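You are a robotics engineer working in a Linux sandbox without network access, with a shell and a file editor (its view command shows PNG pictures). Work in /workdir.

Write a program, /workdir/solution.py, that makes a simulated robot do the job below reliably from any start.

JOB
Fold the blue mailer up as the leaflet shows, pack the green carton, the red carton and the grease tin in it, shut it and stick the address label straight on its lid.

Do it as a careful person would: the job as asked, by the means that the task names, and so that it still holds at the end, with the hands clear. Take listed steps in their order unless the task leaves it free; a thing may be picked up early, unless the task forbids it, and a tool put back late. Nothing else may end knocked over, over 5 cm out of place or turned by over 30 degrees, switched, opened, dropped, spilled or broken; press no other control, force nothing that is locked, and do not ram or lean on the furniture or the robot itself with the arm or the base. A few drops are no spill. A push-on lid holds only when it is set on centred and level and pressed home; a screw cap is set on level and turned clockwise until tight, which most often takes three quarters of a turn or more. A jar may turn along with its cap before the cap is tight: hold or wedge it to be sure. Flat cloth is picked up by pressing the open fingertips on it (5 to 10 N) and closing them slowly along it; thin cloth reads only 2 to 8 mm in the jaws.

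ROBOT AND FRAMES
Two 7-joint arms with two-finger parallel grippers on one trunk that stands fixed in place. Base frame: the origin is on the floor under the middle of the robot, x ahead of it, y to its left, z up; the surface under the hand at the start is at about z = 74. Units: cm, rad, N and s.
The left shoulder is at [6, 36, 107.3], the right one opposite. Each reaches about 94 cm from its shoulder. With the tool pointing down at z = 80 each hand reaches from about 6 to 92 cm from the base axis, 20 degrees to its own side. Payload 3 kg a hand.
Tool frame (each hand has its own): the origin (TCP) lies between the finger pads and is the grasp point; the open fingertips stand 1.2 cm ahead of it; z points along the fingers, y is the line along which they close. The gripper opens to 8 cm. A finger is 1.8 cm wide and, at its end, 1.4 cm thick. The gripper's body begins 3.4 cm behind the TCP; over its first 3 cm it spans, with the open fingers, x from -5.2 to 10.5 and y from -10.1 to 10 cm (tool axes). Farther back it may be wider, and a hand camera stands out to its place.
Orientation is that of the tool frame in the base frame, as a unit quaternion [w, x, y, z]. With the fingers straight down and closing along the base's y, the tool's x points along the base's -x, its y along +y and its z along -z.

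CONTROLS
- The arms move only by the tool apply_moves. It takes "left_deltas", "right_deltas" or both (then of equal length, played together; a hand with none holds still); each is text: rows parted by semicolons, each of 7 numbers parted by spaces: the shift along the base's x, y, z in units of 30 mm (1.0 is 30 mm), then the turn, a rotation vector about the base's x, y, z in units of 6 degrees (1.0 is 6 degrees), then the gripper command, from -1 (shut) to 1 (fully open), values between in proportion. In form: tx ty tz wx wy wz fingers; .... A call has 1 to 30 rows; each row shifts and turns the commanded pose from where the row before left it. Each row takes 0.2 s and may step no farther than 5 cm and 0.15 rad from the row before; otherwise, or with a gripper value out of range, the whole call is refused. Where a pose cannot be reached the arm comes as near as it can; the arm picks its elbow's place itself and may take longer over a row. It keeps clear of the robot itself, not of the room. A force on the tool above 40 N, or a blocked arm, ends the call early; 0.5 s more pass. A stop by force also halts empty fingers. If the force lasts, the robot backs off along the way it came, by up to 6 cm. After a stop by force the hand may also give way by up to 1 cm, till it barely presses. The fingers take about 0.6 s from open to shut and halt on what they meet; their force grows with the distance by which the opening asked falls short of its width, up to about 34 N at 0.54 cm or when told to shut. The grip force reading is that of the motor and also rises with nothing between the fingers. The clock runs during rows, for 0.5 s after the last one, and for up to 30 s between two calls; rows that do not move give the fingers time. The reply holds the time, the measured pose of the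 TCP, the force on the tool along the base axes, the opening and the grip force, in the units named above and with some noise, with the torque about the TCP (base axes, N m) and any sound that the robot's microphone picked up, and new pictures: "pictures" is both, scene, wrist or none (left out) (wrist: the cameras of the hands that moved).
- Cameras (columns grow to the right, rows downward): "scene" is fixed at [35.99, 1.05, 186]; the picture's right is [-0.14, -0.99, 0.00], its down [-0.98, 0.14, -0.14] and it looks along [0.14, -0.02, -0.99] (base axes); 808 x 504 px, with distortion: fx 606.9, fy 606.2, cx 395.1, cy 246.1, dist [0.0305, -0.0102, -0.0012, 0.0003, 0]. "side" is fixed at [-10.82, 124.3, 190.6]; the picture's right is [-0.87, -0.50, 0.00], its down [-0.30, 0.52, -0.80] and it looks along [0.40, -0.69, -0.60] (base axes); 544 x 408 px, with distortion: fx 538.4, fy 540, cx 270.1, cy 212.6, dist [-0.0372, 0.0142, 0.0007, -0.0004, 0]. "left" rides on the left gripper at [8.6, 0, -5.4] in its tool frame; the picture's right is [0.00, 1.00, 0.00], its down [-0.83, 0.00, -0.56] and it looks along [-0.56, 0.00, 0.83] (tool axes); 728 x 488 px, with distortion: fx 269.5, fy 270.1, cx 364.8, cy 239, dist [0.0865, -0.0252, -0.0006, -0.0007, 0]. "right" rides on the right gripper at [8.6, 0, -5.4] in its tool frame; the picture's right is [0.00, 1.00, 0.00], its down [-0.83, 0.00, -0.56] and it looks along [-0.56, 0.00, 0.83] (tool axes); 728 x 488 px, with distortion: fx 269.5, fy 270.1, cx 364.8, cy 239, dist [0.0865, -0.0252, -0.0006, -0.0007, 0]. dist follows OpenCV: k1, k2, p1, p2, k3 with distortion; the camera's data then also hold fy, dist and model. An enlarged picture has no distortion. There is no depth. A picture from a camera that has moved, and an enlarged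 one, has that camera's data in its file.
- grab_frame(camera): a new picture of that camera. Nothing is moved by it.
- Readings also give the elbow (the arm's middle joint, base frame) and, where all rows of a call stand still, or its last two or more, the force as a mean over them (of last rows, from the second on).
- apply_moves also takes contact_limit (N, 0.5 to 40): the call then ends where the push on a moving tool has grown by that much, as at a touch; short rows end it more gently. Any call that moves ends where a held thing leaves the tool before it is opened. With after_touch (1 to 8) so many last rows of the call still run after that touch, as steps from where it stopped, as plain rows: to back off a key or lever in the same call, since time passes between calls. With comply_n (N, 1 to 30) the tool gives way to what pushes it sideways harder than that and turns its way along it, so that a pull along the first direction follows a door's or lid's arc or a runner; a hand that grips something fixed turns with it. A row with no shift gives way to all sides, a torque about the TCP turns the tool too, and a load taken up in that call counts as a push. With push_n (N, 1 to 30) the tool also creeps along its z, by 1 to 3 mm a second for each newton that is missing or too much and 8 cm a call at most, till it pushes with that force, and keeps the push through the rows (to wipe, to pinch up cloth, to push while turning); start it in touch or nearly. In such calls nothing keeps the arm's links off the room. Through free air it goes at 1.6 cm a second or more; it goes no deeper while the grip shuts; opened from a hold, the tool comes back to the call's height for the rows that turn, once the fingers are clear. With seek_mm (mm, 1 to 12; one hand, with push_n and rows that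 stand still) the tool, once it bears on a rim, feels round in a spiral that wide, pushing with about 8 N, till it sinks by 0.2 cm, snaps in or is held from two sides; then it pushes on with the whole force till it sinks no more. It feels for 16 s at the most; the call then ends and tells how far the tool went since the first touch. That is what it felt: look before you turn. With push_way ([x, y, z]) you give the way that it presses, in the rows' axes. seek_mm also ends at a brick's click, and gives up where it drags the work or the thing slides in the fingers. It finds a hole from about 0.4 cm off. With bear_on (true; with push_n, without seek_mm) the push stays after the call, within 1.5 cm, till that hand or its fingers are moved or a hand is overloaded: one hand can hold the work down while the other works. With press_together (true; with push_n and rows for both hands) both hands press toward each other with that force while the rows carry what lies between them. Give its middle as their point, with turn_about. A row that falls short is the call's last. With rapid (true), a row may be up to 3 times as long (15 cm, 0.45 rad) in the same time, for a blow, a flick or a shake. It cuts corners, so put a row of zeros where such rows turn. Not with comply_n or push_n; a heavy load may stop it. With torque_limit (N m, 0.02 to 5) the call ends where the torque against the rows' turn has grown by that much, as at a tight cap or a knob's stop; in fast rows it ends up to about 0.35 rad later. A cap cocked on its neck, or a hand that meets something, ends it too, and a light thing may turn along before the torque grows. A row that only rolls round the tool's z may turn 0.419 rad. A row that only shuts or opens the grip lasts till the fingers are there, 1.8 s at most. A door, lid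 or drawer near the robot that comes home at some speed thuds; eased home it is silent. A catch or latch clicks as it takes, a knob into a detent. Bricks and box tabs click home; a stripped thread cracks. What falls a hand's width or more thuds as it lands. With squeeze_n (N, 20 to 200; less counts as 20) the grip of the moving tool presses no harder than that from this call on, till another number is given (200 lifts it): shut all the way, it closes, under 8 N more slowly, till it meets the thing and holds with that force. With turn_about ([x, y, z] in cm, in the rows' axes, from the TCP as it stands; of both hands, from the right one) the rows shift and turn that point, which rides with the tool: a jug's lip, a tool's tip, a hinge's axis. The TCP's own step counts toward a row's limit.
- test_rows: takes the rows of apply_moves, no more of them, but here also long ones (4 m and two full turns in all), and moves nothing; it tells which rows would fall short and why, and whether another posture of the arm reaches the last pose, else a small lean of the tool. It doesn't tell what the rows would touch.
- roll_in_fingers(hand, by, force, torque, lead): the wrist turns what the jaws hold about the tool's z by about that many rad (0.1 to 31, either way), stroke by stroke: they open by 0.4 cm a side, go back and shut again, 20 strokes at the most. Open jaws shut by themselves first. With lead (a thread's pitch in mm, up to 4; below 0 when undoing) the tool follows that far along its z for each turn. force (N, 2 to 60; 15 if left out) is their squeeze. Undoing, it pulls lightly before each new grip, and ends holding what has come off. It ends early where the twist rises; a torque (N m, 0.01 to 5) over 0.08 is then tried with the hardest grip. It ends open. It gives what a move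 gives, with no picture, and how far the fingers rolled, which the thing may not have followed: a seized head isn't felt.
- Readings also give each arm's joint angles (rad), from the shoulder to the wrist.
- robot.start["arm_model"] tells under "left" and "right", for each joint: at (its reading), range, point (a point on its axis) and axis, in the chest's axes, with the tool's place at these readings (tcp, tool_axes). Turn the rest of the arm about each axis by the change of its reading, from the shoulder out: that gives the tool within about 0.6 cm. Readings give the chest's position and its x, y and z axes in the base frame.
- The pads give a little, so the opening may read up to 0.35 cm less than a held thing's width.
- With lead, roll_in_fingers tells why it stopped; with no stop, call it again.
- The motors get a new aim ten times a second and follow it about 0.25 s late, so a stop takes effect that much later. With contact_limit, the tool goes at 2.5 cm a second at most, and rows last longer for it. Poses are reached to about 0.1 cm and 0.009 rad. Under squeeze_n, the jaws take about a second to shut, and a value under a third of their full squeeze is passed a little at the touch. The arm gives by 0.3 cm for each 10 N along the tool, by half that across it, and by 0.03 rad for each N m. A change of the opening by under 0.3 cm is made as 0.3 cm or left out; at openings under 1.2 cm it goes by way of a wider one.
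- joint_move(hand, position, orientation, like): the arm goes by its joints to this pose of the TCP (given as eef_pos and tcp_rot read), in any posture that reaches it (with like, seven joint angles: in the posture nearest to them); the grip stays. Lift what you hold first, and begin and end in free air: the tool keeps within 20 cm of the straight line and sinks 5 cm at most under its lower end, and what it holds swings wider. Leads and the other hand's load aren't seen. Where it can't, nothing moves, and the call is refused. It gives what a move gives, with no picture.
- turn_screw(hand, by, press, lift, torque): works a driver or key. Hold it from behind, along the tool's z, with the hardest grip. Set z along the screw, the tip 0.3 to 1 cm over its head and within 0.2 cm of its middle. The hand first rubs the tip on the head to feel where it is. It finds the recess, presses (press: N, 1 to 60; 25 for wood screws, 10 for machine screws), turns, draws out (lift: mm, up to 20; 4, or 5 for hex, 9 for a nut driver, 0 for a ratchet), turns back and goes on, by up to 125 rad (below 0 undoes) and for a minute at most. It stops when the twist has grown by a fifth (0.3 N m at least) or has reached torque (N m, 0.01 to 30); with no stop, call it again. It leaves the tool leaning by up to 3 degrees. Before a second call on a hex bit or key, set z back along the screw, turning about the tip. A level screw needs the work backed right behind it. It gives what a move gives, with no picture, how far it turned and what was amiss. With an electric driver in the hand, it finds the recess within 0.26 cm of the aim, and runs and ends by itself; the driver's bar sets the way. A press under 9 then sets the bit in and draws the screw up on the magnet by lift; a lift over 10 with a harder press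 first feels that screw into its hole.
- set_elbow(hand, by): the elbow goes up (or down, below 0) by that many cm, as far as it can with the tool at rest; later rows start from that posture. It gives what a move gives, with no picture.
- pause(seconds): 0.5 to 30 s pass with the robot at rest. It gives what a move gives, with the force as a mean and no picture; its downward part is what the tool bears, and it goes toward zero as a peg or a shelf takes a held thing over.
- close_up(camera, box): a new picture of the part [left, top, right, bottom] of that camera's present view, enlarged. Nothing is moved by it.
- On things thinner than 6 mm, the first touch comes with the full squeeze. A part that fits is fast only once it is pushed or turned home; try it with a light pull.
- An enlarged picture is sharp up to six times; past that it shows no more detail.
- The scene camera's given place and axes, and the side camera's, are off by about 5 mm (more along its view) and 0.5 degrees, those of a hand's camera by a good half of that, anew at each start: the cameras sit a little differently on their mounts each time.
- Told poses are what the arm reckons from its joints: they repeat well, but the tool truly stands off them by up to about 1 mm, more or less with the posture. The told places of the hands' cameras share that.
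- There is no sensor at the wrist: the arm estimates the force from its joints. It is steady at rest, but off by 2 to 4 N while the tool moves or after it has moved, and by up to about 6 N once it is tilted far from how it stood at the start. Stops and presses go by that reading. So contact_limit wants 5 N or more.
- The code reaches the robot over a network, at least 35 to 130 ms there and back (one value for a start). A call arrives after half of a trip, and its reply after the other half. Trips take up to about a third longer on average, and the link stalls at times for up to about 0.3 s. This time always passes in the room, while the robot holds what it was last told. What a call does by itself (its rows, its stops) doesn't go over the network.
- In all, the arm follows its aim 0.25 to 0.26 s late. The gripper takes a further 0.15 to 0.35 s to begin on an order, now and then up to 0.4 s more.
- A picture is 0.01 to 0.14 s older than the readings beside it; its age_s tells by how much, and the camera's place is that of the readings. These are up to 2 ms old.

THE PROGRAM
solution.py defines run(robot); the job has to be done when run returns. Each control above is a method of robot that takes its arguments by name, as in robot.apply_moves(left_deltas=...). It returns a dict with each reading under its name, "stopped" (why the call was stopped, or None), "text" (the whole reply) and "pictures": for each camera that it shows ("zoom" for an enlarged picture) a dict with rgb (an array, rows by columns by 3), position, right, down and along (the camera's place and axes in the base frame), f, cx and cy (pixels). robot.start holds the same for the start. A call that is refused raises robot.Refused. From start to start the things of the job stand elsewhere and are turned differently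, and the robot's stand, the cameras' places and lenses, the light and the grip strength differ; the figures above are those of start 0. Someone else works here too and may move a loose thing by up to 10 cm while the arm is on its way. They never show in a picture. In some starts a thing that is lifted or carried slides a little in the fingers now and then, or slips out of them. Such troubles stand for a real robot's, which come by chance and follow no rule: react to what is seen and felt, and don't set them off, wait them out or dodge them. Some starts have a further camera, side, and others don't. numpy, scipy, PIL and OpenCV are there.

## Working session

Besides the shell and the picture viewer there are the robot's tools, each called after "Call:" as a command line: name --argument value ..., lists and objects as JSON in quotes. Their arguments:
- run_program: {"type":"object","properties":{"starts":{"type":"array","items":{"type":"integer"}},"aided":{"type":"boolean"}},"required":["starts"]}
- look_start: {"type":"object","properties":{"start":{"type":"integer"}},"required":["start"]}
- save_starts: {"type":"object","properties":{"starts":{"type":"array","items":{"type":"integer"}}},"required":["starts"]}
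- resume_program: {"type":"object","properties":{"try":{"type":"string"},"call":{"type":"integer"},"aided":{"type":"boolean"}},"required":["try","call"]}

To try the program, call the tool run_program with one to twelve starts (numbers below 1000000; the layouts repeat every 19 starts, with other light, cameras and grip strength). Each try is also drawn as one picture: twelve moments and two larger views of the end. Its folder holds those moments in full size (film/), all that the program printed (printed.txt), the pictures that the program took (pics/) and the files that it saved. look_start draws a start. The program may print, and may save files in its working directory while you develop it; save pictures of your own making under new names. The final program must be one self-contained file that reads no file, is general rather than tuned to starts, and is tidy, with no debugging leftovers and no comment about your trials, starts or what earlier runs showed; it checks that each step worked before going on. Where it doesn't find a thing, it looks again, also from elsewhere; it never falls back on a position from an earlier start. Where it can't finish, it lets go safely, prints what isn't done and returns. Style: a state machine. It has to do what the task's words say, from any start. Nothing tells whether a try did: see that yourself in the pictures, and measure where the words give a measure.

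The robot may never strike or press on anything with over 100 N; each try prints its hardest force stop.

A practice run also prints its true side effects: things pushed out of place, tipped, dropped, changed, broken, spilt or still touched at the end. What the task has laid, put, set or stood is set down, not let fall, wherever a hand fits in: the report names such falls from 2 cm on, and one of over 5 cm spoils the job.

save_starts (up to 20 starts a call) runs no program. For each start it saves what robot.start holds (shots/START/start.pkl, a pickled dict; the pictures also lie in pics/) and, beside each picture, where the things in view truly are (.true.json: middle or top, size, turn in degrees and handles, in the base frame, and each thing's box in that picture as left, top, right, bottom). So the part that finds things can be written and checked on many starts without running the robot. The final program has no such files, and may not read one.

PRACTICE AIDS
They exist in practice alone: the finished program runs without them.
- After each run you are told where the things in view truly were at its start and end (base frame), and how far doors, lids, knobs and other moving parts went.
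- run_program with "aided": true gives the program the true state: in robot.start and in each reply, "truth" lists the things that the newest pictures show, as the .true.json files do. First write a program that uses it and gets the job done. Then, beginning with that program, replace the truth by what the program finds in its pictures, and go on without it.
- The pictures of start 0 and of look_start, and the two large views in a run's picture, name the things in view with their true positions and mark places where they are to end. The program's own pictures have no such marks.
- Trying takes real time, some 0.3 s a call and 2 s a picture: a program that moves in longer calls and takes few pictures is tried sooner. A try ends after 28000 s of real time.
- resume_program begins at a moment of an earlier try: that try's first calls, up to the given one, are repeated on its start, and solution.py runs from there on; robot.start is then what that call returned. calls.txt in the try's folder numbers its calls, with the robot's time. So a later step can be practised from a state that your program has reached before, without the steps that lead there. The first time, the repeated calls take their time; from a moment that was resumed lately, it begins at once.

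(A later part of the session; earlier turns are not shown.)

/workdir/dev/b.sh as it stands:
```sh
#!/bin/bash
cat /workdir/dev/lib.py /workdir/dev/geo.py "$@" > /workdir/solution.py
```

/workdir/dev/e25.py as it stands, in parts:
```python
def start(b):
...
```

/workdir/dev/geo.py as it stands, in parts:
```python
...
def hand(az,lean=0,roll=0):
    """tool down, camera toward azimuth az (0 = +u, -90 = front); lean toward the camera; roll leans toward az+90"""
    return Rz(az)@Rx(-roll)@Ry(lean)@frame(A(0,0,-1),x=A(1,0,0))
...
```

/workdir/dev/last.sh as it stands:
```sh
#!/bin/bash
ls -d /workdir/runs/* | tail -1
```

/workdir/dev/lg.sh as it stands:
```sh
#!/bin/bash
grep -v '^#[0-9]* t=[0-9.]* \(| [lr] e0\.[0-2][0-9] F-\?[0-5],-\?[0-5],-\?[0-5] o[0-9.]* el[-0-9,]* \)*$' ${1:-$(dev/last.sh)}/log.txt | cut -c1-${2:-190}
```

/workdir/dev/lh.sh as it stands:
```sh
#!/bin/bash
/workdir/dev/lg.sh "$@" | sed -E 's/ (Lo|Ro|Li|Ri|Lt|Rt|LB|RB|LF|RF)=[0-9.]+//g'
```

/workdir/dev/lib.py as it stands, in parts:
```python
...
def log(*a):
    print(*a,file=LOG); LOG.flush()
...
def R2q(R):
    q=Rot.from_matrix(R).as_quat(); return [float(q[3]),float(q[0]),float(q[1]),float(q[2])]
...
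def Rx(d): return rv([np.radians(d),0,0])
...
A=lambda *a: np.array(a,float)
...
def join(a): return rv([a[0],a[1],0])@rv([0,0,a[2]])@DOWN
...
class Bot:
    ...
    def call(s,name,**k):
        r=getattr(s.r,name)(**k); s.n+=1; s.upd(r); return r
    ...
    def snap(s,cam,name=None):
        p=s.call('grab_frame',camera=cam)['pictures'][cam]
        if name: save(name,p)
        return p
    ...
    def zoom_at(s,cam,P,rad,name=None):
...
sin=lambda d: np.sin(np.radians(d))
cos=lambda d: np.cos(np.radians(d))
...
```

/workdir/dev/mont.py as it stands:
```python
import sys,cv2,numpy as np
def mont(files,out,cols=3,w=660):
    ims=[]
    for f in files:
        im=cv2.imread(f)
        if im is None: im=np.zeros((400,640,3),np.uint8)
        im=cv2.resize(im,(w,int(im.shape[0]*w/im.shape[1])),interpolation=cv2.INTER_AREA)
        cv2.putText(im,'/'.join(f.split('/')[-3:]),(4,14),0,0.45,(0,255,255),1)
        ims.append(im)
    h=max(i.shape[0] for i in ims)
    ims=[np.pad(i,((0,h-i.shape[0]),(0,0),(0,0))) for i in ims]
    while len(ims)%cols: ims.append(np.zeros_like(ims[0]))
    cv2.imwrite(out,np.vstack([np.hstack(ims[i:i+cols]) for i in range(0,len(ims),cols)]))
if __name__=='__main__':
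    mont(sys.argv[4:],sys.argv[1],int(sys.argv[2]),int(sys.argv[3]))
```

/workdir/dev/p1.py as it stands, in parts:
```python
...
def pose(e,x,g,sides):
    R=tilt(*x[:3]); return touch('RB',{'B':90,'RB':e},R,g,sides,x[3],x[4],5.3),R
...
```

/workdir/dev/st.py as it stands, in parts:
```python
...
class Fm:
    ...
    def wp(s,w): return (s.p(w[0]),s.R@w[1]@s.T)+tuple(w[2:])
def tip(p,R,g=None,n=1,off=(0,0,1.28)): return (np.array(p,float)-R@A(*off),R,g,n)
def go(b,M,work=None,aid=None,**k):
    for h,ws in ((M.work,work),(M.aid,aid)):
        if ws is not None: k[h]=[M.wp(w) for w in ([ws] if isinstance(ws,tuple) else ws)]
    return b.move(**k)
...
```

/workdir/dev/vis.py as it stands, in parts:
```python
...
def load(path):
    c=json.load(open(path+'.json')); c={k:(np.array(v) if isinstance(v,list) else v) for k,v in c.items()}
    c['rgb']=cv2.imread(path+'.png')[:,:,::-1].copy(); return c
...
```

View /workdir/v/m1.png

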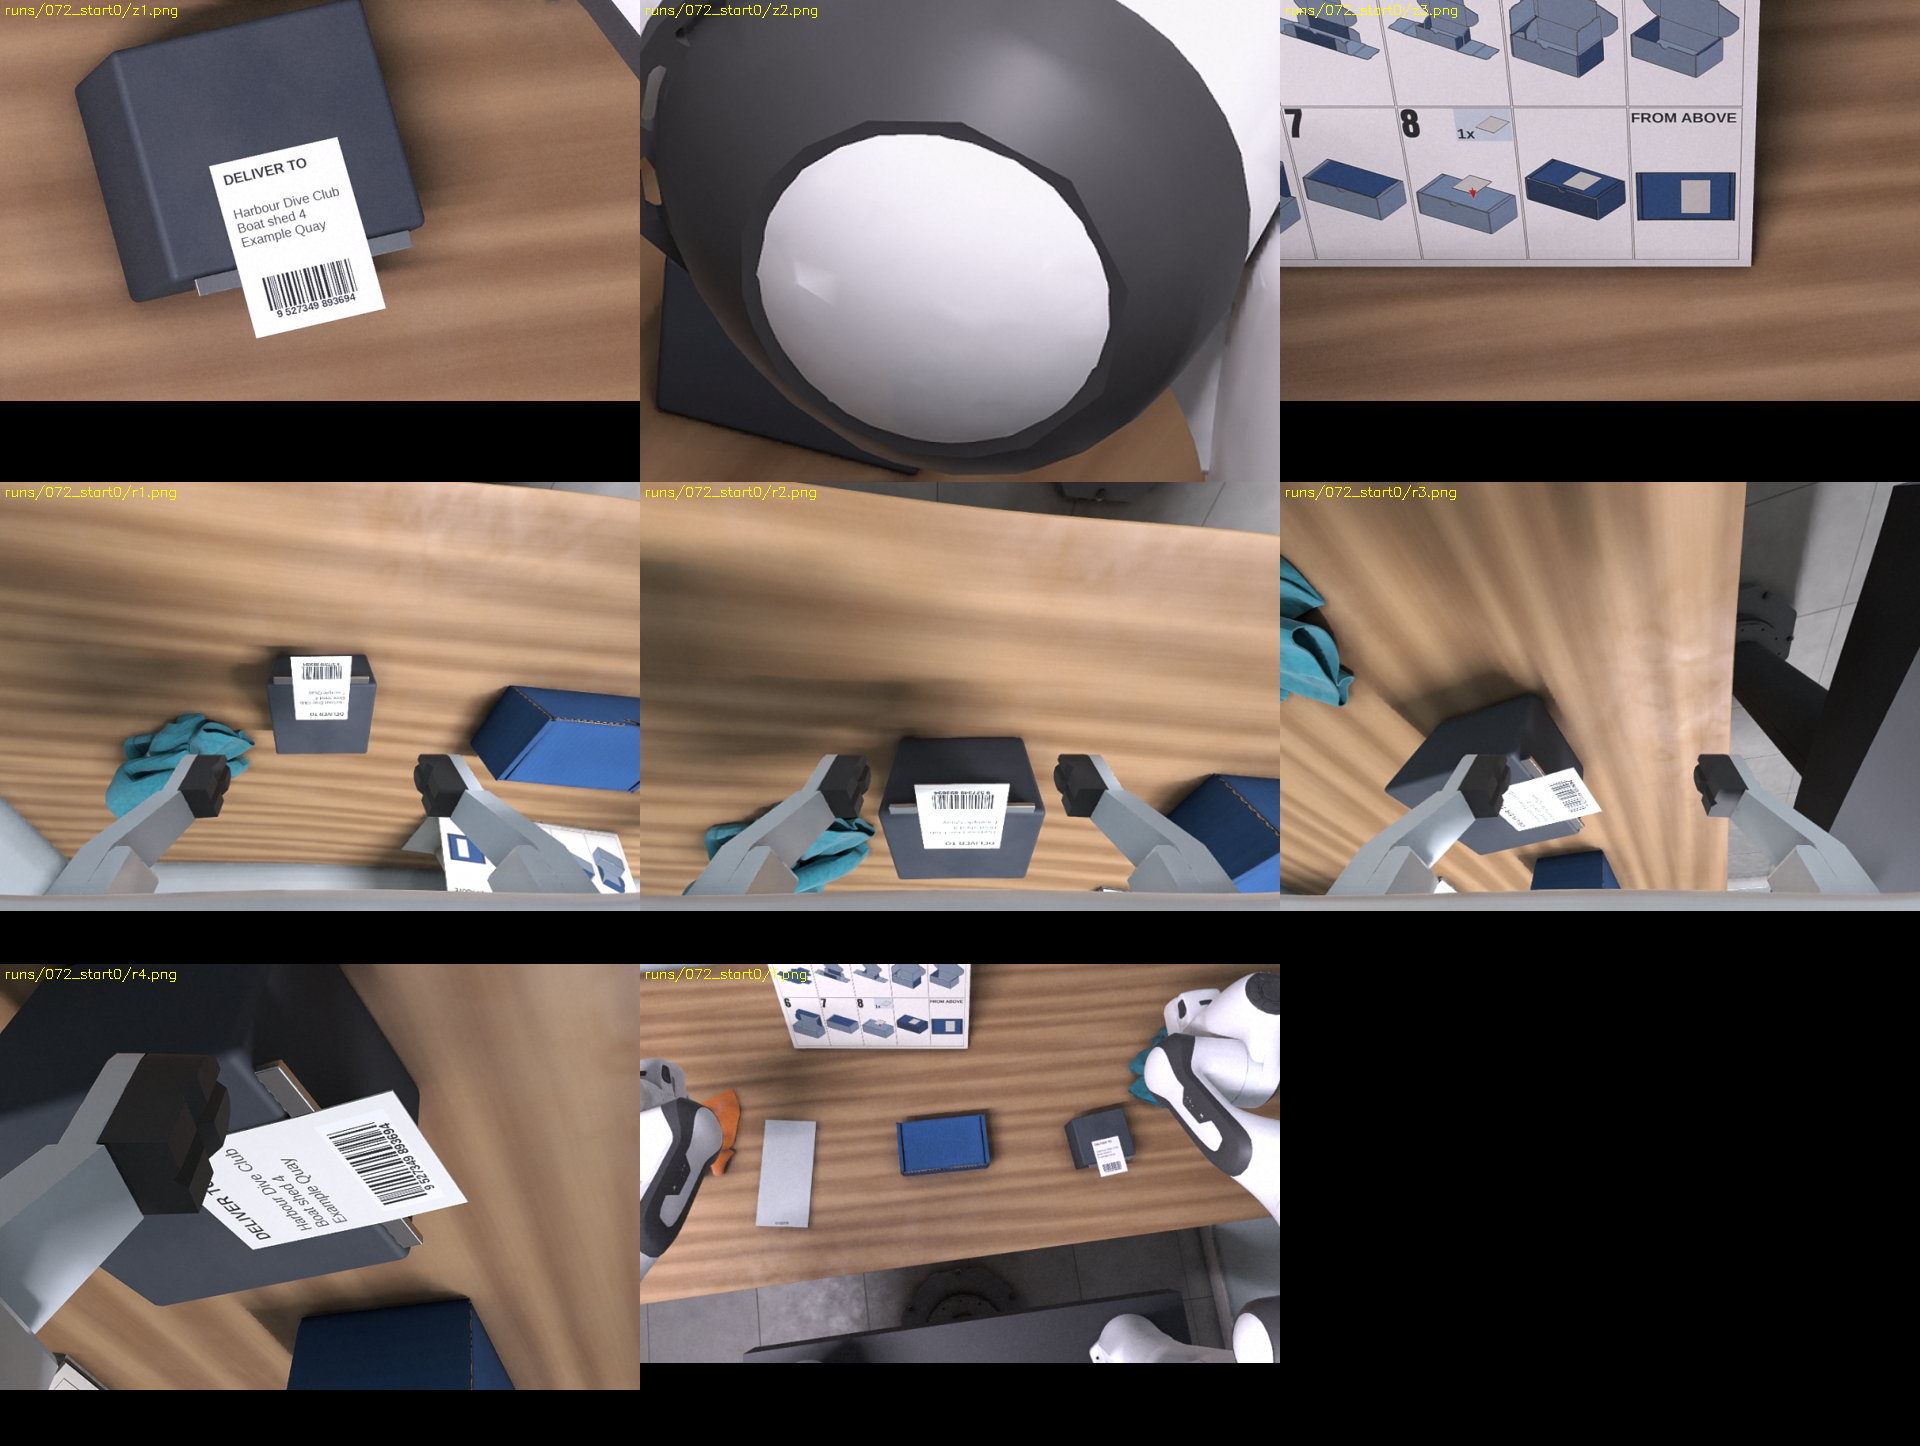

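```bash
cd /workdir; cat dev/vis.py | head -50; python3 - <<'E'
import pickle,json,glob,numpy as np
np.set_printoptions(precision=2,suppress=True,linewidth=200)
s=pickle.load(open('shots/0/start.pkl','rb'))
for h in('left','right'):
    m=s['arm_model'][h]; print(h,{k:v for k,v in m.items() if k!='joints'} if isinstance(m,dict) else '')
    for j in (m['joints'] if 'joints' in m else m): print('  ',j)
for i in range(19):
    T={}
    for f in glob.glob('shots/%d/pics/*.true.json'%i):
        d=json.load(open(f)); d=d if isinstance(d,list) else d.get('things',d)
        for t in d: T[t['name']]=t
    print(i,[(n[:7],T[n]['centre'][:2],T[n]['yaw']) for n in('address label','label feeder','order board','blue mailer') if n in T])
E
```

```text
import numpy as np, cv2, json, pickle
def load(path):
    c=json.load(open(path+'.json')); c={k:(np.array(v) if isinstance(v,list) else v) for k,v in c.items()}
    c['rgb']=cv2.imread(path+'.png')[:,:,::-1].copy(); return c
def project(c,P):
    d=np.asarray(P,float)-c['position']; z=d@c['along']; x=d@c['right']/z; y=d@c['down']/z
    if c.get('dist') is not None:
        k1,k2,p1,p2,k3=c['dist']; r=x*x+y*y; g=1+r*(k1+r*(k2+r*k3))
        x,y=x*g+2*p1*x*y+p2*(r+2*x*x), y*g+p1*(r+2*y*y)+2*p2*x*y
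    return np.stack([c['cx']+c['f']*x,c['cy']+c.get('fy',c['f'])*y],-1)
def rect(c,o,eu,ev,ur,vr,res):
    u=np.arange(ur[0],ur[1],res); v=np.arange(vr[1],vr[0],-res)
    P=np.array(o)+u[None,:,None]*np.array(eu)+v[:,None,None]*np.array(ev)
    m=project(c,P).astype(np.float32)
    return cv2.remap(c['rgb'],m[...,0],m[...,1],cv2.INTER_CUBIC)
left {'at': [-0.00559, -0.37036, 0.07103, 2.67995, 0.03491, 0.83182, 0.03718], 'range': [[-2.86234, 2.86234], [-1.72788, 1.72788], [-2.86234, 2.86234], [0.10472, 3.03687], [-2.86234, 2.86234], [-0.57596, 3.12414], [-3.64774, 2.07694]], 'point': [[6.0, 36.0, 0.0], [6.0, 36.0, 0.0], [-5.44, 35.94, 29.46], [2.23, 35.39, 32.44], [36.13, 33.84, 12.66], [36.13, 33.84, 12.66], [44.92, 33.52, 1.96]], 'axis': [[0.0, 0.0, -1.0], [-0.0056, 1.0, 0.0], [0.362, 0.002, -0.9322], [0.0606, 0.9978, 0.0257], [-0.7385, 0.0275, 0.6737], [0.0371, 0.9993, -0.0001], [0.0003, 0.0001, 1.0]], 'slides': [False, False, False, False, False, False, False], 'tcp': [44.92, 33.51, -8.04], 'tool_axes': [[-1.0, -0.0001, 0.0003], [-0.0001, 1.0, -0.0001], [-0.0003, -0.0001, -1.0]]}
   at
   range
   point
   axis
   slides
   tcp
   tool_axes
right {'at': [0.36006, 0.12671, 0.08884, 1.91742, -0.01134, 1.09694, 0.45326], 'range': [[-2.86234, 2.86234], [-1.72788, 1.72788], [-2.86234, 2.86234], [0.10472, 3.03687], [-2.86234, 2.86234], [-0.57596, 3.12414], [-3.64774, 2.07694]], 'point': [[6.0, -36.0, 0.0], [6.0, -36.0, 0.0], [9.74, -34.59, 31.35], [17.11, -31.04, 30.31], [51.26, -14.49, 20.17], [51.26, -14.49, 20.17], [59.17, -10.62, 9.48]], 'axis': [[0.0, 0.0, 1.0], [-0.3523, 0.9359, 0.0], [0.1183, 0.0445, 0.992], [-0.4333, 0.9012, 0.0112], [0.8002, 0.3904, -0.4554], [-0.438, 0.899, 0.0011], [0.0005, 0.0014, -1.0]], 'slides': [False, False, False, False, False, False, False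], 'tcp': [59.18, -10.61, -0.52], 'tool_axes': [[-1.0, -0.0002, -0.0005], [-0.0002, 1.0, 0.0014], [0.0005, 0.0014, -1.0]]}
   at
   range
   point
   axis
   slides
   tcp
   tool_axes
0 [('address', [48.1, -36.6], -85.0), ('order b', [55.2, 36.4], -100.0), ('blue ma', [46.0, 2.7], -73.0)]
1 [('address', [39.4, -39.8], -73.0), ('order b', [41.1, 29.6], -87.0), ('blue ma', [43.3, -1.0], -92.0)]
2 [('address', [62.2, -43.7], -81.0), ('order b', [59.4, 26.9], 86.0), ('blue ma', [50.7, -6.4], -97.0)]
3 [('address', [45.2, -30.9], -99.0), ('order b', [42.5, 39.8], -81.0), ('blue ma', [35.5, 7.5], -100.0)]
4 [('address', [45.9, -39.8], -90.0), ('order b', [56.9, 31.3], 96.0), ('blue ma', [41.6, -3.1], -74.0)]
5 [('address', [48.2, -30.2], -97.0), ('blue ma', [46.9, 9.5], -95.0)]
6 [('address', [63.2, -23.8], -121.0), ('label f', [66.9, -26.0], -121.0), ('blue ma', [56.3, 16.5], -111.0)]
7 [('address', [49.0, -30.3], -67.0), ('order b', [66.5, 42.5], 79.0), ('blue ma', [51.0, 11.7], -63.0)]
8 [('address', [64.0, -29.9], -85.0), ('order b', [58.3, 46.4], -177.0), ('blue ma', [56.4, 8.1], -94.0)]
9 [('address', [47.0, -31.1], -101.0), ('order b', [47.3, 34.5], -85.0), ('blue ma', [46.0, 3.1], -100.0)]
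10 [('address', [54.9, -37.3], -99.0), ('order b', [57.3, 30.2], -90.0), ('blue ma', [56.6, -2.1], -100.0)]
11 [('address', [47.4, -32.6], -116.0), ('order b', [40.3, 34.6], -94.0), ('blue ma', [38.0, 4.2], -73.0)]
12 [('address', [56.4, -44.8], -79.0), ('order b', [57.7, 26.5], 96.0), ('blue ma', [55.1, -4.8], -95.0)]
13 [('address', [54.0, -44.9], -76.0), ('order b', [62.5, 27.8], 83.0), ('blue ma', [52.3, -2.0], -116.0)]
14 [('address', [59.1, -28.8], -100.0), ('order b', [49.5, 42.6], -32.0), ('blue ma', [51.8, -2.1], -97.0)]
15 [('address', [64.0, -36.3], -88.0), ('order b', [56.0, 34.7], 177.0), ('blue ma', [58.1, -3.0], -80.0)]
16 [('address', [53.1, -34.6], -90.0), ('order b', [58.0, 36.8], -110.0), ('blue ma', [47.3, 5.5], -108.0)]
17 [('address', [50.1, -26.1], -121.0), ('label f', [53.8, -28.3], -121.0), ('order b', [53.1, 41.6], -96.0), ('blue ma', [46.3, 6.4], -72.0)]
18 [('address', [58.6, -43.2], -100.0), ('order b', [57.1, 27.6], -91.0), ('blue ma', [51.8, -6.1], -64.0)]
```

```bash
cd /workdir; python3 dev/mont.py v/m1.png 4 500 shots/{1,2,3,4,5,6,7,8,9,10,11,12}/pics/000_scene.png
```

```text
(no output)
```

View /workdir/v/m1.png

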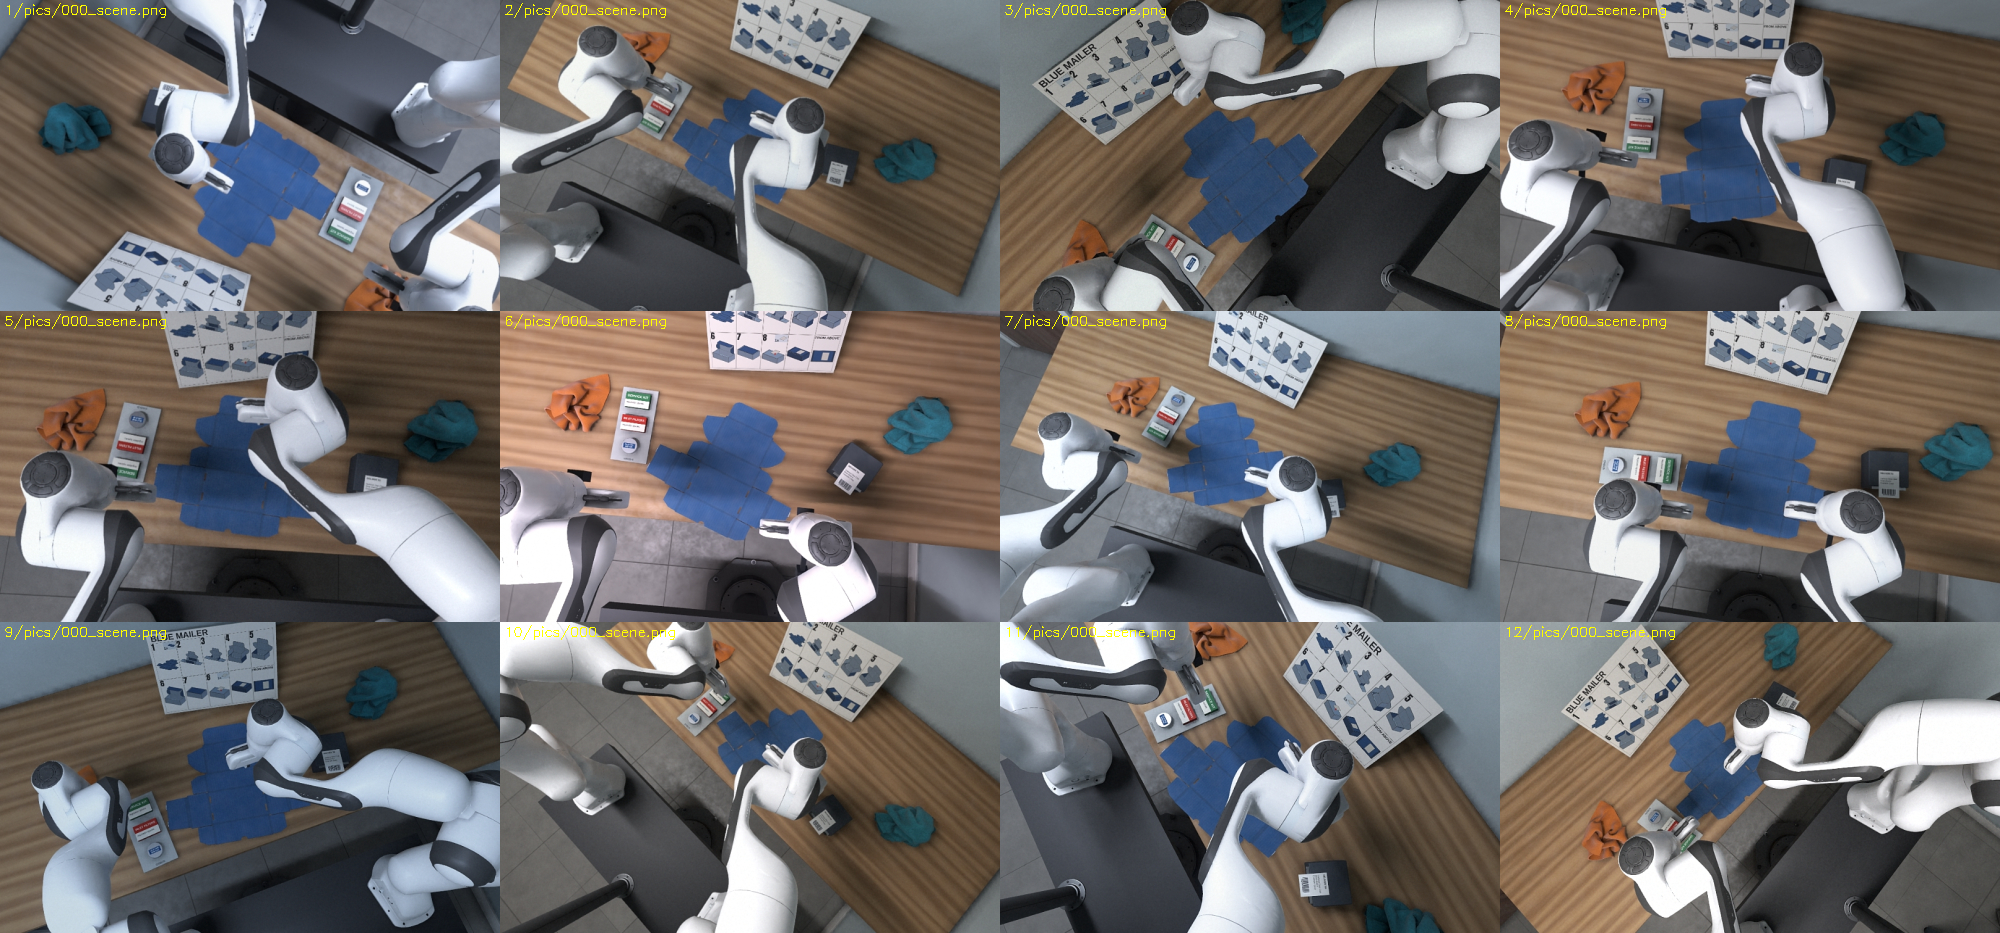

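```bash
cd /workdir; cat > dev/kin.py <<'E'
import pickle
_S=pickle.load(open('/workdir/shots/0/start.pkl','rb'))
def rod(a,t):
    K=np.array([[0,-a[2],a[1]],[a[2],0,-a[0]],[-a[1],a[0],0]]); return np.eye(3)+np.sin(t)*K+(1-np.cos(t))*K@K
class Arm:
    def __init__(s,h,S=_S):
        m=S['arm_model'][h]; s.at=np.array(m['at']); s.rg=np.array(m['range']); c=np.array(S['chest position'])
        s.pt=np.array(m['point'])+c; s.ax=np.array(m['axis']); s.ax/=np.linalg.norm(s.ax,axis=1)[:,None]; s.tcp=np.array(m['tcp'])+c; s.R=np.array(m['tool_axes']).T
    def fk(s,q):
        R=np.eye(3); t=np.zeros(3); P=[];Z=[]
        for i in range(7):
            P.append(R@s.pt[i]+t); Z.append(R@s.ax[i])
            Q=rod(s.ax[i],q[i]-s.at[i]); t=t+R@(s.pt[i]-Q@s.pt[i]); R=R@Q
        return R@s.tcp+t,R@s.R,np.array(P),np.array(Z)
    def ik(s,p,R,q,it=60,pull=0):
        q=np.array(q,float); q0=q.copy(); lo,hi=s.rg[:,0]+.05,s.rg[:,1]-.05
        for k in range(it):
            a,Q,P,Z=s.fk(q); e=np.r_[(p-a)/30,Rot.from_matrix(R@Q.T).as_rotvec()]
            if np.abs(e).max()<1e-3: return q
            J=np.vstack([np.cross(Z,a-P).T/30,Z.T])
            d=np.linalg.solve(J.T@J+2e-3*np.eye(7),J.T@e); n=q+d; sat=(n<lo)|(n>hi)
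            if sat.any(): J=J*~sat; d=np.linalg.solve(J.T@J+2e-3*np.eye(7),J.T@e)
            q=np.clip(q+d*min(1,.5/max(1e-9,np.abs(d).max())),lo,hi)
        return None
    def margin(s,q): return np.minimum(q-s.rg[:,0],s.rg[:,1]-q).min()
E
cat > dev/p4.py <<'E'
exec(open('/workdir/dev/plan.py').read()); exec(open('/workdir/dev/kin.py').read())
rng=np.random.default_rng(0)
LAB={0:(48.1,-36.6,-85),1:(39.4,-39.8,-73),2:(62.2,-43.7,-81),3:(45.2,-30.9,-99),4:(45.9,-39.8,-90),6:(63.2,-23.8,-121),7:(49,-30.3,-67),11:(47.4,-32.6,-116),12:(56.4,-44.8,-79),17:(50.1,-26.1,-121)}
for h in('right','left'):
  a=Arm(h)
  for i,(x,y,yaw) in LAB.items():
    L=Fm(x,y,yaw)
    for al in (35,50):
      out=[]
      for az in (0,180):
        p,R=L.wp((A(0,-3.6,7.5),Rx(90-al)@hand(az)))
        best=(-1,None)
        for k in range(14):
            q=a.ik(p,R,rng.uniform(a.rg[:,0],a.rg[:,1])*.8)
            if q is None: continue
            P=a.fk(q)[2]
            if P[3,2]<90 or P[4,2]<86: continue
            if a.margin(q)>best[0]: best=(a.margin(q),q,P[3].round(),P[4].round())
        out.append('az%d '%az+('-' if best[1] is None else '%.2f %s el%s'%(best[0],best[1].round(1),best[2])))
      print(h,i,al,' | '.join(out))
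E
time python3 dev/p4.py
```

```text
right 0 35 az0 - | az180 -
right 0 50 az0 0.22 [-1.9  1.3  1.1  2.8 -2.6  0.8 -0.3] el[  2. -68. 113.] | az180 0.23 [-1.6 -0.7  1.9  2.8  2.6  0.7 -0.5] el[ 14. -14. 130.]
right 1 35 az0 - | az180 0.06 [-1.9  0.4  1.3  3.   2.4  0.6 -1.9] el[  8. -53. 135.]
right 1 50 az0 0.10 [-2.2  1.   1.1  2.9 -2.8  0.3 -0.4] el[ -3. -63. 122.] | az180 0.09 [ 1.2 -0.  -1.4  2.9  2.5  0.5 -1.4] el[ 14. -39. 139.]
right 2 35 az0 0.13 [-1.8  1.6  1.1  2.3 -2.7  0.5 -0.6] el[  6. -68. 103.] | az180 0.26 [ 0.3  0.4 -0.5  2.4  2.6  0.7 -1.2] el[ 26. -34. 133.]
right 2 50 az0 0.54 [-1.6  1.1  1.1  2.3 -2.3  0.4 -0.4] el[ 14. -66. 117.] | az180 0.28 [ 1.3  1.4 -1.3  2.5  2.4  1.2  0. ] el[ 22.  -7. 109.]
right 3 35 az0 0.05 [-0.7 -1.6  2.4  2.8  2.8  0.5 -2.1] el[-15. -12.  99.] | az180 0.06 [-0.7 -1.7  2.4  2.8  2.8  0.5  1. ] el[-15. -13.  98.]
right 3 50 az0 0.23 [ 2.1  1.2 -1.1  2.8  2.6  0.5 -2.6] el[ -3.  -6. 116.] | az180 0.08 [ 1.9  0.9 -1.2  2.7  2.8  0.4  0. ] el[  4.  -8. 125.]
right 4 35 az0 - | az180 -
right 4 50 az0 0.05 [-1.8  0.7  1.2  2.8 -2.8  0.5  0.4] el[  9. -59. 130.] | az180 0.19 [ 1.5  0.7 -1.3  2.8  2.7  0.7 -0.5] el[ 14. -14. 130.]
right 6 35 az0 0.15 [-1.3 -1.6  2.1  2.2  1.7  0.2 -1.3] el[  6.  -4. 103.] | az180 0.77 [ 0.   0.5  0.4  2.3 -2.   0.9 -2.1] el[ 28. -32. 131.]
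right 6 50 az0 0.78 [-0.6  0.8  1.   2.3 -1.9  1.   0.7] el[ 30. -45. 127.] | az180 0.79 [-0.5  0.6  0.8  2.2 -1.8  0.9 -2.4] el[ 29. -41. 130.]
right 7 35 az0 0.05 [ 1.1 -1.7 -2.2  2.7 -2.8  0.6 -0.8] el[ -2. -66.  99.] | az180 0.17 [ 0.3  0.2 -0.2  2.8  2.7  0.8 -1.4] el[ 20. -34. 137.]
right 7 50 az0 0.12 [-1.4 -0.9  1.9  2.8  2.5  1.  -3.5] el[ 10.  -8. 124.] | az180 0.30 [ 1.4  0.4 -1.2  2.7  2.5  0.6 -0.8] el[ 16. -21. 134.]
right 11 35 az0 0.23 [-0.   0.2  0.3  2.8 -2.3  0.9  1.4] el[ 20. -34. 137.] | az180 0.24 [ 2.1  1.4 -0.9  2.6  2.6  0.2  0.9] el[ -4.  -5. 107.]
right 11 50 az0 0.27 [ 2.1 -0.3 -2.   2.8 -2.2  0.7  1. ] el[ 19. -44. 136.] | az180 0.23 [-2.4 -0.2  2.6  2.7 -2.3  0.4 -1.8] el[ 18. -31. 137.]
right 12 35 az0 0.29 [-0.2  0.3 -0.   2.6  2.5  0.7  1.8] el[ 23. -40. 135.] | az180 0.31 [ 0.8  0.6 -1.   2.6  2.6  1.  -1. ] el[ 25. -25. 131.]
right 12 50 az0 0.48 [-1.7  1.1  1.1  2.4 -2.4  0.4 -0.5] el[  8. -67. 118.] | az180 0.44 [-0.3  0.3  0.1  2.4  2.4  0.3 -1.2] el[ 23. -40. 135.]
right 17 35 az0 0.45 [ 1.8  0.8 -1.2  2.6 -1.9  0.2  1.6] el[  8.  -9. 126.] | az180 0.38 [-0.4  0.4  0.8  2.7 -2.   1.1 -1.9] el[ 24. -36. 134.]
right 17 50 az0 0.52 [ 1.8  1.  -0.9  2.5  1.9  0.  -1.8] el[  6.  -6. 121.] | az180 0.46 [ 1.7  0.9 -0.9  2.4  2.3 -0.1  0.8] el[ 10.  -8. 124.]
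left 0 35 az0 0.45 [ 1.3  1.3 -0.2  0.9 -1.   1.  -2.8] el[ 15.   5. 109.] | az180 0.45 [ 1.2  1.3  0.1  0.8 -1.2  1.1  0.4] el[ 17.   5. 109.]
left 0 50 az0 0.49 [ 1.3  1.2 -0.1  0.9 -0.7  1.  -3. ] el[ 17.   5. 110.] | az180 0.48 [ 1.3  1.3 -0.3  0.9 -0.5  0.9  0.1] el[ 16.   5. 110.]
left 1 35 az0 - | az180 -
left 1 50 az0 - | az180 -
left 2 35 az0 - | az180 -
left 2 50 az0 - | az180 -
left 3 35 az0 0.81 [ 1.   0.9  0.3  1.5 -1.7  0.9 -2.5] el[ 21.  10. 120.] | az180 0.70 [ 0.7  1.   0.7  1.5 -1.9  1.1  0.6] el[ 26.  12. 118.]
left 3 50 az0 0.84 [ 1.   0.9  0.1  1.5 -1.2  0.7 -2.8] el[ 20.  10. 121.] | az180 0.64 [ 0.6  1.1  0.8  1.5 -1.7  1.1  0.4] el[ 29.  14. 117.]
left 4 35 az0 0.36 [ 1.4  1.4 -0.3  0.7 -0.8  1.  -2.9] el[ 14.   4. 106.] | az180 0.34 [ 1.5  1.4 -0.5  0.7 -0.6  0.9  0.2] el[ 13.   4. 106.]
left 4 50 az0 0.37 [ 1.2  1.4  0.2  0.6 -1.   1.1 -3.1] el[ 17.   5. 106.] | az180 0.38 [ 1.3  1.3 -0.2  0.7 -0.5  1.   0. ] el[ 16.   5. 107.]
left 6 35 az0 0.55 [ 0.3  1.1  0.7  1.5 -2.3  0.6 -2.8] el[ 35.  22. 116.] | az180 0.69 [ 0.7  1.   0.2  1.4 -2.2  0.3  0.6] el[ 29.  16. 118.]
left 6 50 az0 0.32 [ 1.6  1.4 -1.   1.4  1.6  0.4  1.1] el[ 11.   4. 108.] | az180 0.72 [ 0.8  1.  -0.   1.4 -1.2  0.1 -0.2] el[ 28.  15. 119.]
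left 7 35 az0 0.15 [-2.1 -1.3 -2.7  0.8 -1.4  1.5 -2.6] el[ 19.   6. 108.] | az180 0.40 [ 1.1  1.3  0.4  0.8 -1.4  1.5  0.5] el[ 19.   6. 108.]
left 7 50 az0 0.47 [ 0.9  1.3  0.6  0.9 -1.3  1.4 -2.7] el[ 22.   8. 110.] | az180 0.55 [ 1.1  1.2  0.1  0.9 -0.9  1.2  0.4] el[ 19.   6. 112.]
left 11 35 az0 0.81 [ 0.9  0.9  0.3  1.5 -1.9  0.7 -2.6] el[ 24.  12. 120.] | az180 0.47 [-1.3 -1.3  2.2  1.7 -0.2 -0.1 -0.2] el[  4.   4. 112.]
left 11 50 az0 0.64 [ 0.5  1.1  0.8  1.5 -1.8  0.8 -3. ] el[ 30.  16. 117.] | az180 0.69 [ 1.6  1.  -0.6  1.6 -0.   0.1 -0.6] el[ 10.   5. 118.]
left 12 35 az0 - | az180 -
left 12 50 az0 - | az180 -
left 17 35 az0 0.32 [-1.5 -1.2  2.2  1.4 -2.5 -0.1 -1.2] el[  9.   4. 115.] | az180 0.36 [-1.2 -1.4  2.2  1.5  2.2  0.  -2.5] el[  2.   4. 109.]
left 17 50 az0 0.63 [ 1.2  0.8 -0.4  1.7 -1.2  0.1 -3. ] el[ 18.  10. 123.] | az180 0.60 [ 1.7  1.1 -0.7  1.7  1.1  0.  -1.8] el[  7.   5. 117.]
real	0m10.120s
user	0m10.254s
sys	0m0.032s
```

```bash
cd /workdir; cat > dev/e33.py <<'E'
def jm(b,M,h,w,like):
    p,R=M.wp(w)[:2]; r=b.call('joint_move',hand=h,position=list(p),orientation=R2q(R),like=like); b.cmd[h]=(p,R)
    log('joint_move t=%.1f'%r['clock'],h,np.array(r[h+'_joint angles']),np.array(r[h+'_eef_pos'])-p,r['stopped'])
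def main(b):
    b.joints=True
    L=Fm(48.1,-36.6,-85,1); al=50; R=Rx(90-al)@hand(0)
    f=lambda v,z,g,n=3: tip((0,v,z),R,g,n,(0,g/2,1.28))
    def see(n):
        b.truth={}; b.zoom_at('right',b.pose('right')[0]+b.pose('right')[1]@A(0,0,2),4.5,n); log('   ',n,b.truth.get('address label'))
    go(b,L,[tip((0,-6,22),hand(0),3)])
    jm(b,L,'right',f(-4,14,3),[-1.9,1.3,1.1,2.8,-2.6,0.8,-0.3])
    go(b,L,[f(-5,8,3),f(-4.6,6.6,3)]); see('l0')
    go(b,L,[f(-3.16,6.4,3,4)]); see('l1')
    go(b,L,[f(-3.0,7.2,2.2,4)]); see('l2')
    go(b,L,[f(-2.5,7.85,1.3,4)]); see('l3')
    go(b,L,[f(-2.5,7.85,0,5)]); see('l4')
    go(b,L,[f(-2.2,8.8,0,5)]); see('l5')
    go(b,L,[f(-1.4,11,0,6)]); see('l6')
    go(b,L,[f(0,15,0,8)]); see('l7'); b.snap('right','l8')
E
dev/b.sh dev/st.py dev/e33.py
```

```text
(no output)
```

Call:
resume_program --try "071_start0" --call 310 --aided true

```text
start 0: the program ran to its end; ended at 635 s after 19 calls; force stops 0; side effects: order label is still touched; picture: runs/073_start0/film.png
truly, at the start (base frame, cm): blue mailer middle [46.0, 2.7, 74.1], turned -73.0 degrees; green carton middle [63.1, 35.1, 75.6], turned -100.0 degrees; blue mailer inside top [46.3, 2.9, 74.3], turned -73.0 degrees; red carton middle [55.4, 36.4, 75.6], turned -100.0 degrees; grease tin middle [47.9, 37.7, 75.6], turned -100.0 degrees; address label middle [48.1, -36.6, 81.5], turned -85.0 degrees; order board middle [55.2, 36.4, 74.4], turned -100.0 degrees; blue mailer left inner wall middle [39.8, 22.6, 74.1], turned to 0.0 degrees (shut 90.0, open 0.0); blue mailer left wall top middle [40.9, 19.0, 74.1], turned to 0.0 degrees (shut 90.0, open 0.0); blue mailer left back ear middle [50.9, 16.9, 74.1], turned to 0.0 degrees (shut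 90.0, open 0.0); blue mailer left outer wall middle [42.0, 15.4, 74.1], turned to -0.0 degrees (shut 90.0, open 0.0); blue mailer left lid wing middle [59.8, 18.9, 74.1], turned to 0.0 degrees (shut 90.0, open 0.0); blue mailer right back ear middle [58.1, -6.1, 74.1], turned to 0.0 degrees (shut 90.0, open 0.0); blue mailer right wall top middle [51.0, -13.6, 74.1], turned to 0.0 degrees (shut 90.0, open 0.0); blue mailer right outer wall middle [49.9, -10.0, 74.1], turned to -0.0 degrees (shut 90.0, open 0.0); blue mailer right inner wall middle [52.2, -17.1, 74.1], turned to 0.0 degrees (shut 90.0, open 0.0)
truly, at the end (base frame, cm): address label middle [49.4, -36.5, 87.0], turned -85.0 degrees; label feeder middle [52.4, -36.2, 77.7], turned -85.0 degrees; orange towel middle [64.8, 56.0, 75.9], its own corners [[61.8, 51.2, 74.3], [56.2, 59.6, 74.3], [59.7, 60.9, 78.0], [77.1, 47.5, 74.3]], 36% lying open; order board middle [55.2, 36.4, 74.4], turned -100.0 degrees; blue mailer right wall top middle [55.8, -10.0, 81.0], turned to 92.5 degrees (shut 90.0, open 0.0); blue mailer right outer wall middle [55.8, -10.4, 77.6], turned to 89.6 degrees (shut 90.0, open 0.0); blue mailer right inner wall middle [55.8, -9.7, 77.6], turned to 86.9 degrees (shut 90.0, open 0.0); teal swim shirt middle [68.7, -57.9, 77.2], its own corners (two of the hem, then the upper outer ends) [[76.6, -57.5, 74.1], [69.4, -58.3, 74.1], [63.8, -48.1, 74.1], [74.2, -65.6, 74.1]], the middle of its top edge [60.3, -55.7, 74.5], 21% lying open; blue mailer lid middle [56.1, -0.5, 80.9], turned to 90.8 degrees (shut 90.0, open 0.0); blue mailer front wall middle [50.4, -0.3, 77.6], turned to 89.3 degrees (shut 90.0, open 0.0); blue mailer tuck flap middle [50.7, -0.4, 77.6], turned to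 88.8 degrees (shut 90.0, open 0.0); blue mailer back wall middle [61.7, -0.7, 77.6], turned to 91.1 degrees (shut 90.0, open 0.0); blue mailer left wall top middle [56.4, 9.0, 81.0], turned to 92.5 degrees (shut 90.0, open 0.0); blue mailer left outer wall middle [56.4, 9.3, 77.6], turned to 89.6 degrees (shut 90.0, open 0.0); blue mailer left inner wall middle [56.4, 8.6, 77.6], turned to 86.9 degrees (shut 90.0, open 0.0); blue mailer left lid wing middle [56.5, 8.0, 78.3], turned to 93.1 degrees (shut 90.0, open 0.0)
truly, parts that move: blue mailer left inner wall turns from 90 (shut) to 0 (open) degrees: 0 at the start, 0 to 86.9 on the way, 86.9 at the end; blue mailer left wall top turns from 90 (shut) to 0 (open) degrees: 0 at the start, 0 to 92.5 on the way, 92.5 at the end; blue mailer left back ear turns from 90 (shut) to 0 (open) degrees: 0 at the start, 0 to 0 on the way, 0 at the end; blue mailer left outer wall turns from 90 (shut) to 0 (open) degrees: -0 at the start, -0 to 89.6 on the way, 89.6 at the end; blue mailer left lid wing turns from 90 (shut) to 0 (open) degrees: 0 at the start, 0 to 93.1 on the way, 93.1 at the end; blue mailer right back ear turns from 90 (shut) to 0 (open) degrees: 0 at the start, 0 to 0 on the way, 0 at the end; blue mailer right wall top turns from 90 (shut) to 0 (open) degrees: 0 at the start, 0 to 92.5 on the way, 92.5 at the end; blue mailer right outer wall turns from 90 (shut) to 0 (open) degrees: -0 at the start, -0 to 89.6 on the way, 89.6 at the end
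```

```bash
cd /workdir; dev/lh.sh; R=$(dev/last.sh); python3 dev/mont.py v/m1.png 3 600 $R/l?.png
```

```text
#1 t=615.1 | r e0.07 F-1,0,0 o2.97 el0,-38 j0.1,-0.4,-0.2,2.8,-0.1,0.8,-1.6 
joint_move t=620.5 right [-2.08  1.14  1.48  2.9  -2.26  0.69 -0.41] [ 0.02  0.01 -0.  ] None
#3 t=622.3 | r e0.07 F0,2,0 o2.97 el1,-67 j-1.9,1.2,1.2,2.8,-2.6,0.7,-0.3 
    l0 {'name': 'address label', 'centre': [48.1, -36.6, 81.5], 'size': [6.0, 8.0, 0.0], 'yaw': -85.0, 'tilt': 0, 'foot_top_z': [81.4, 81.6]}
#5 t=623.7 | r e0.08 F-1,1,-1 o2.97 el3,-67 j-1.9,1.2,1.2,2.8,-2.6,0.7,-0.3 
    l1 {'name': 'address label', 'centre': [48.1, -36.6, 81.5], 'size': [6.0, 8.0, 0.0], 'yaw': -85.0, 'tilt': 0, 'foot_top_z': [81.4, 81.6]}
#7 t=625.2 | r e0.06 F0,1,0 o2.18 el2,-67 j-1.9,1.2,1.2,2.8,-2.5,0.7,-0.3 
    l2 {'name': 'address label', 'centre': [48.2, -36.6, 81.9], 'size': [6.0, 8.0, 0.0], 'yaw': -85.0, 'tilt': 0, 'foot_top_z': [81.5, 82.3]}
#9 t=626.9 | r e0.04 F-2,0,0 o1.28 el2,-67 j-1.9,1.2,1.2,2.8,-2.5,0.7,-0.3 
    l3 {'name': 'address label', 'centre': [48.3, -36.6, 82.3], 'size': [6.0, 8.0, 0.0], 'yaw': -85.0, 'tilt': 0, 'foot_top_z': [81.5, 83.1]}
#11 t=628.6 | r e0.40 F3,0,12 o0.04 el2,-67 j-1.9,1.2,1.2,2.8,-2.6,0.7,-0.3 
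    l4 {'name': 'address label', 'centre': [46.0, -36.8, 84.1], 'size': [6.0, 8.0, 0.0], 'yaw': -85.0, 'tilt': 77, 'foot_top_z': [81.4, 86.7]}
#13 t=630.3 | r e0.05 F2,1,0 o0.04 el2,-67 j-1.9,1.2,1.2,2.8,-2.5,0.7,-0.3 
    l5 {'name': 'address label', 'centre': [48.3, -36.6, 82.8], 'size': [6.0, 8.0, 0.0], 'yaw': -85.0, 'tilt': 9, 'foot_top_z': [81.5, 84.0]}
#15 t=632.2 | r e0.05 F0,2,0 o0.04 el2,-66 j-1.9,1.2,1.3,2.8,-2.4,0.7,-0.3 
    l6 {'name': 'address label', 'centre': [48.8, -36.6, 83.9], 'size': [6.0, 8.0, 0.0], 'yaw': -85.0, 'tilt': 35, 'foot_top_z': [81.5, 86.2]}
#17 t=634.5 | r e0.01 F-2,1,0 o0.04 el2,-66 j-2.0,1.2,1.5,2.8,-2.2,0.7,-0.4 
    l7 {'name': 'address label', 'centre': [49.5, -36.5, 87.0], 'size': [6.0, 8.0, 0.0], 'yaw': -85.0, 'tilt': 54, 'foot_top_z': [83.8, 90.2]}
```

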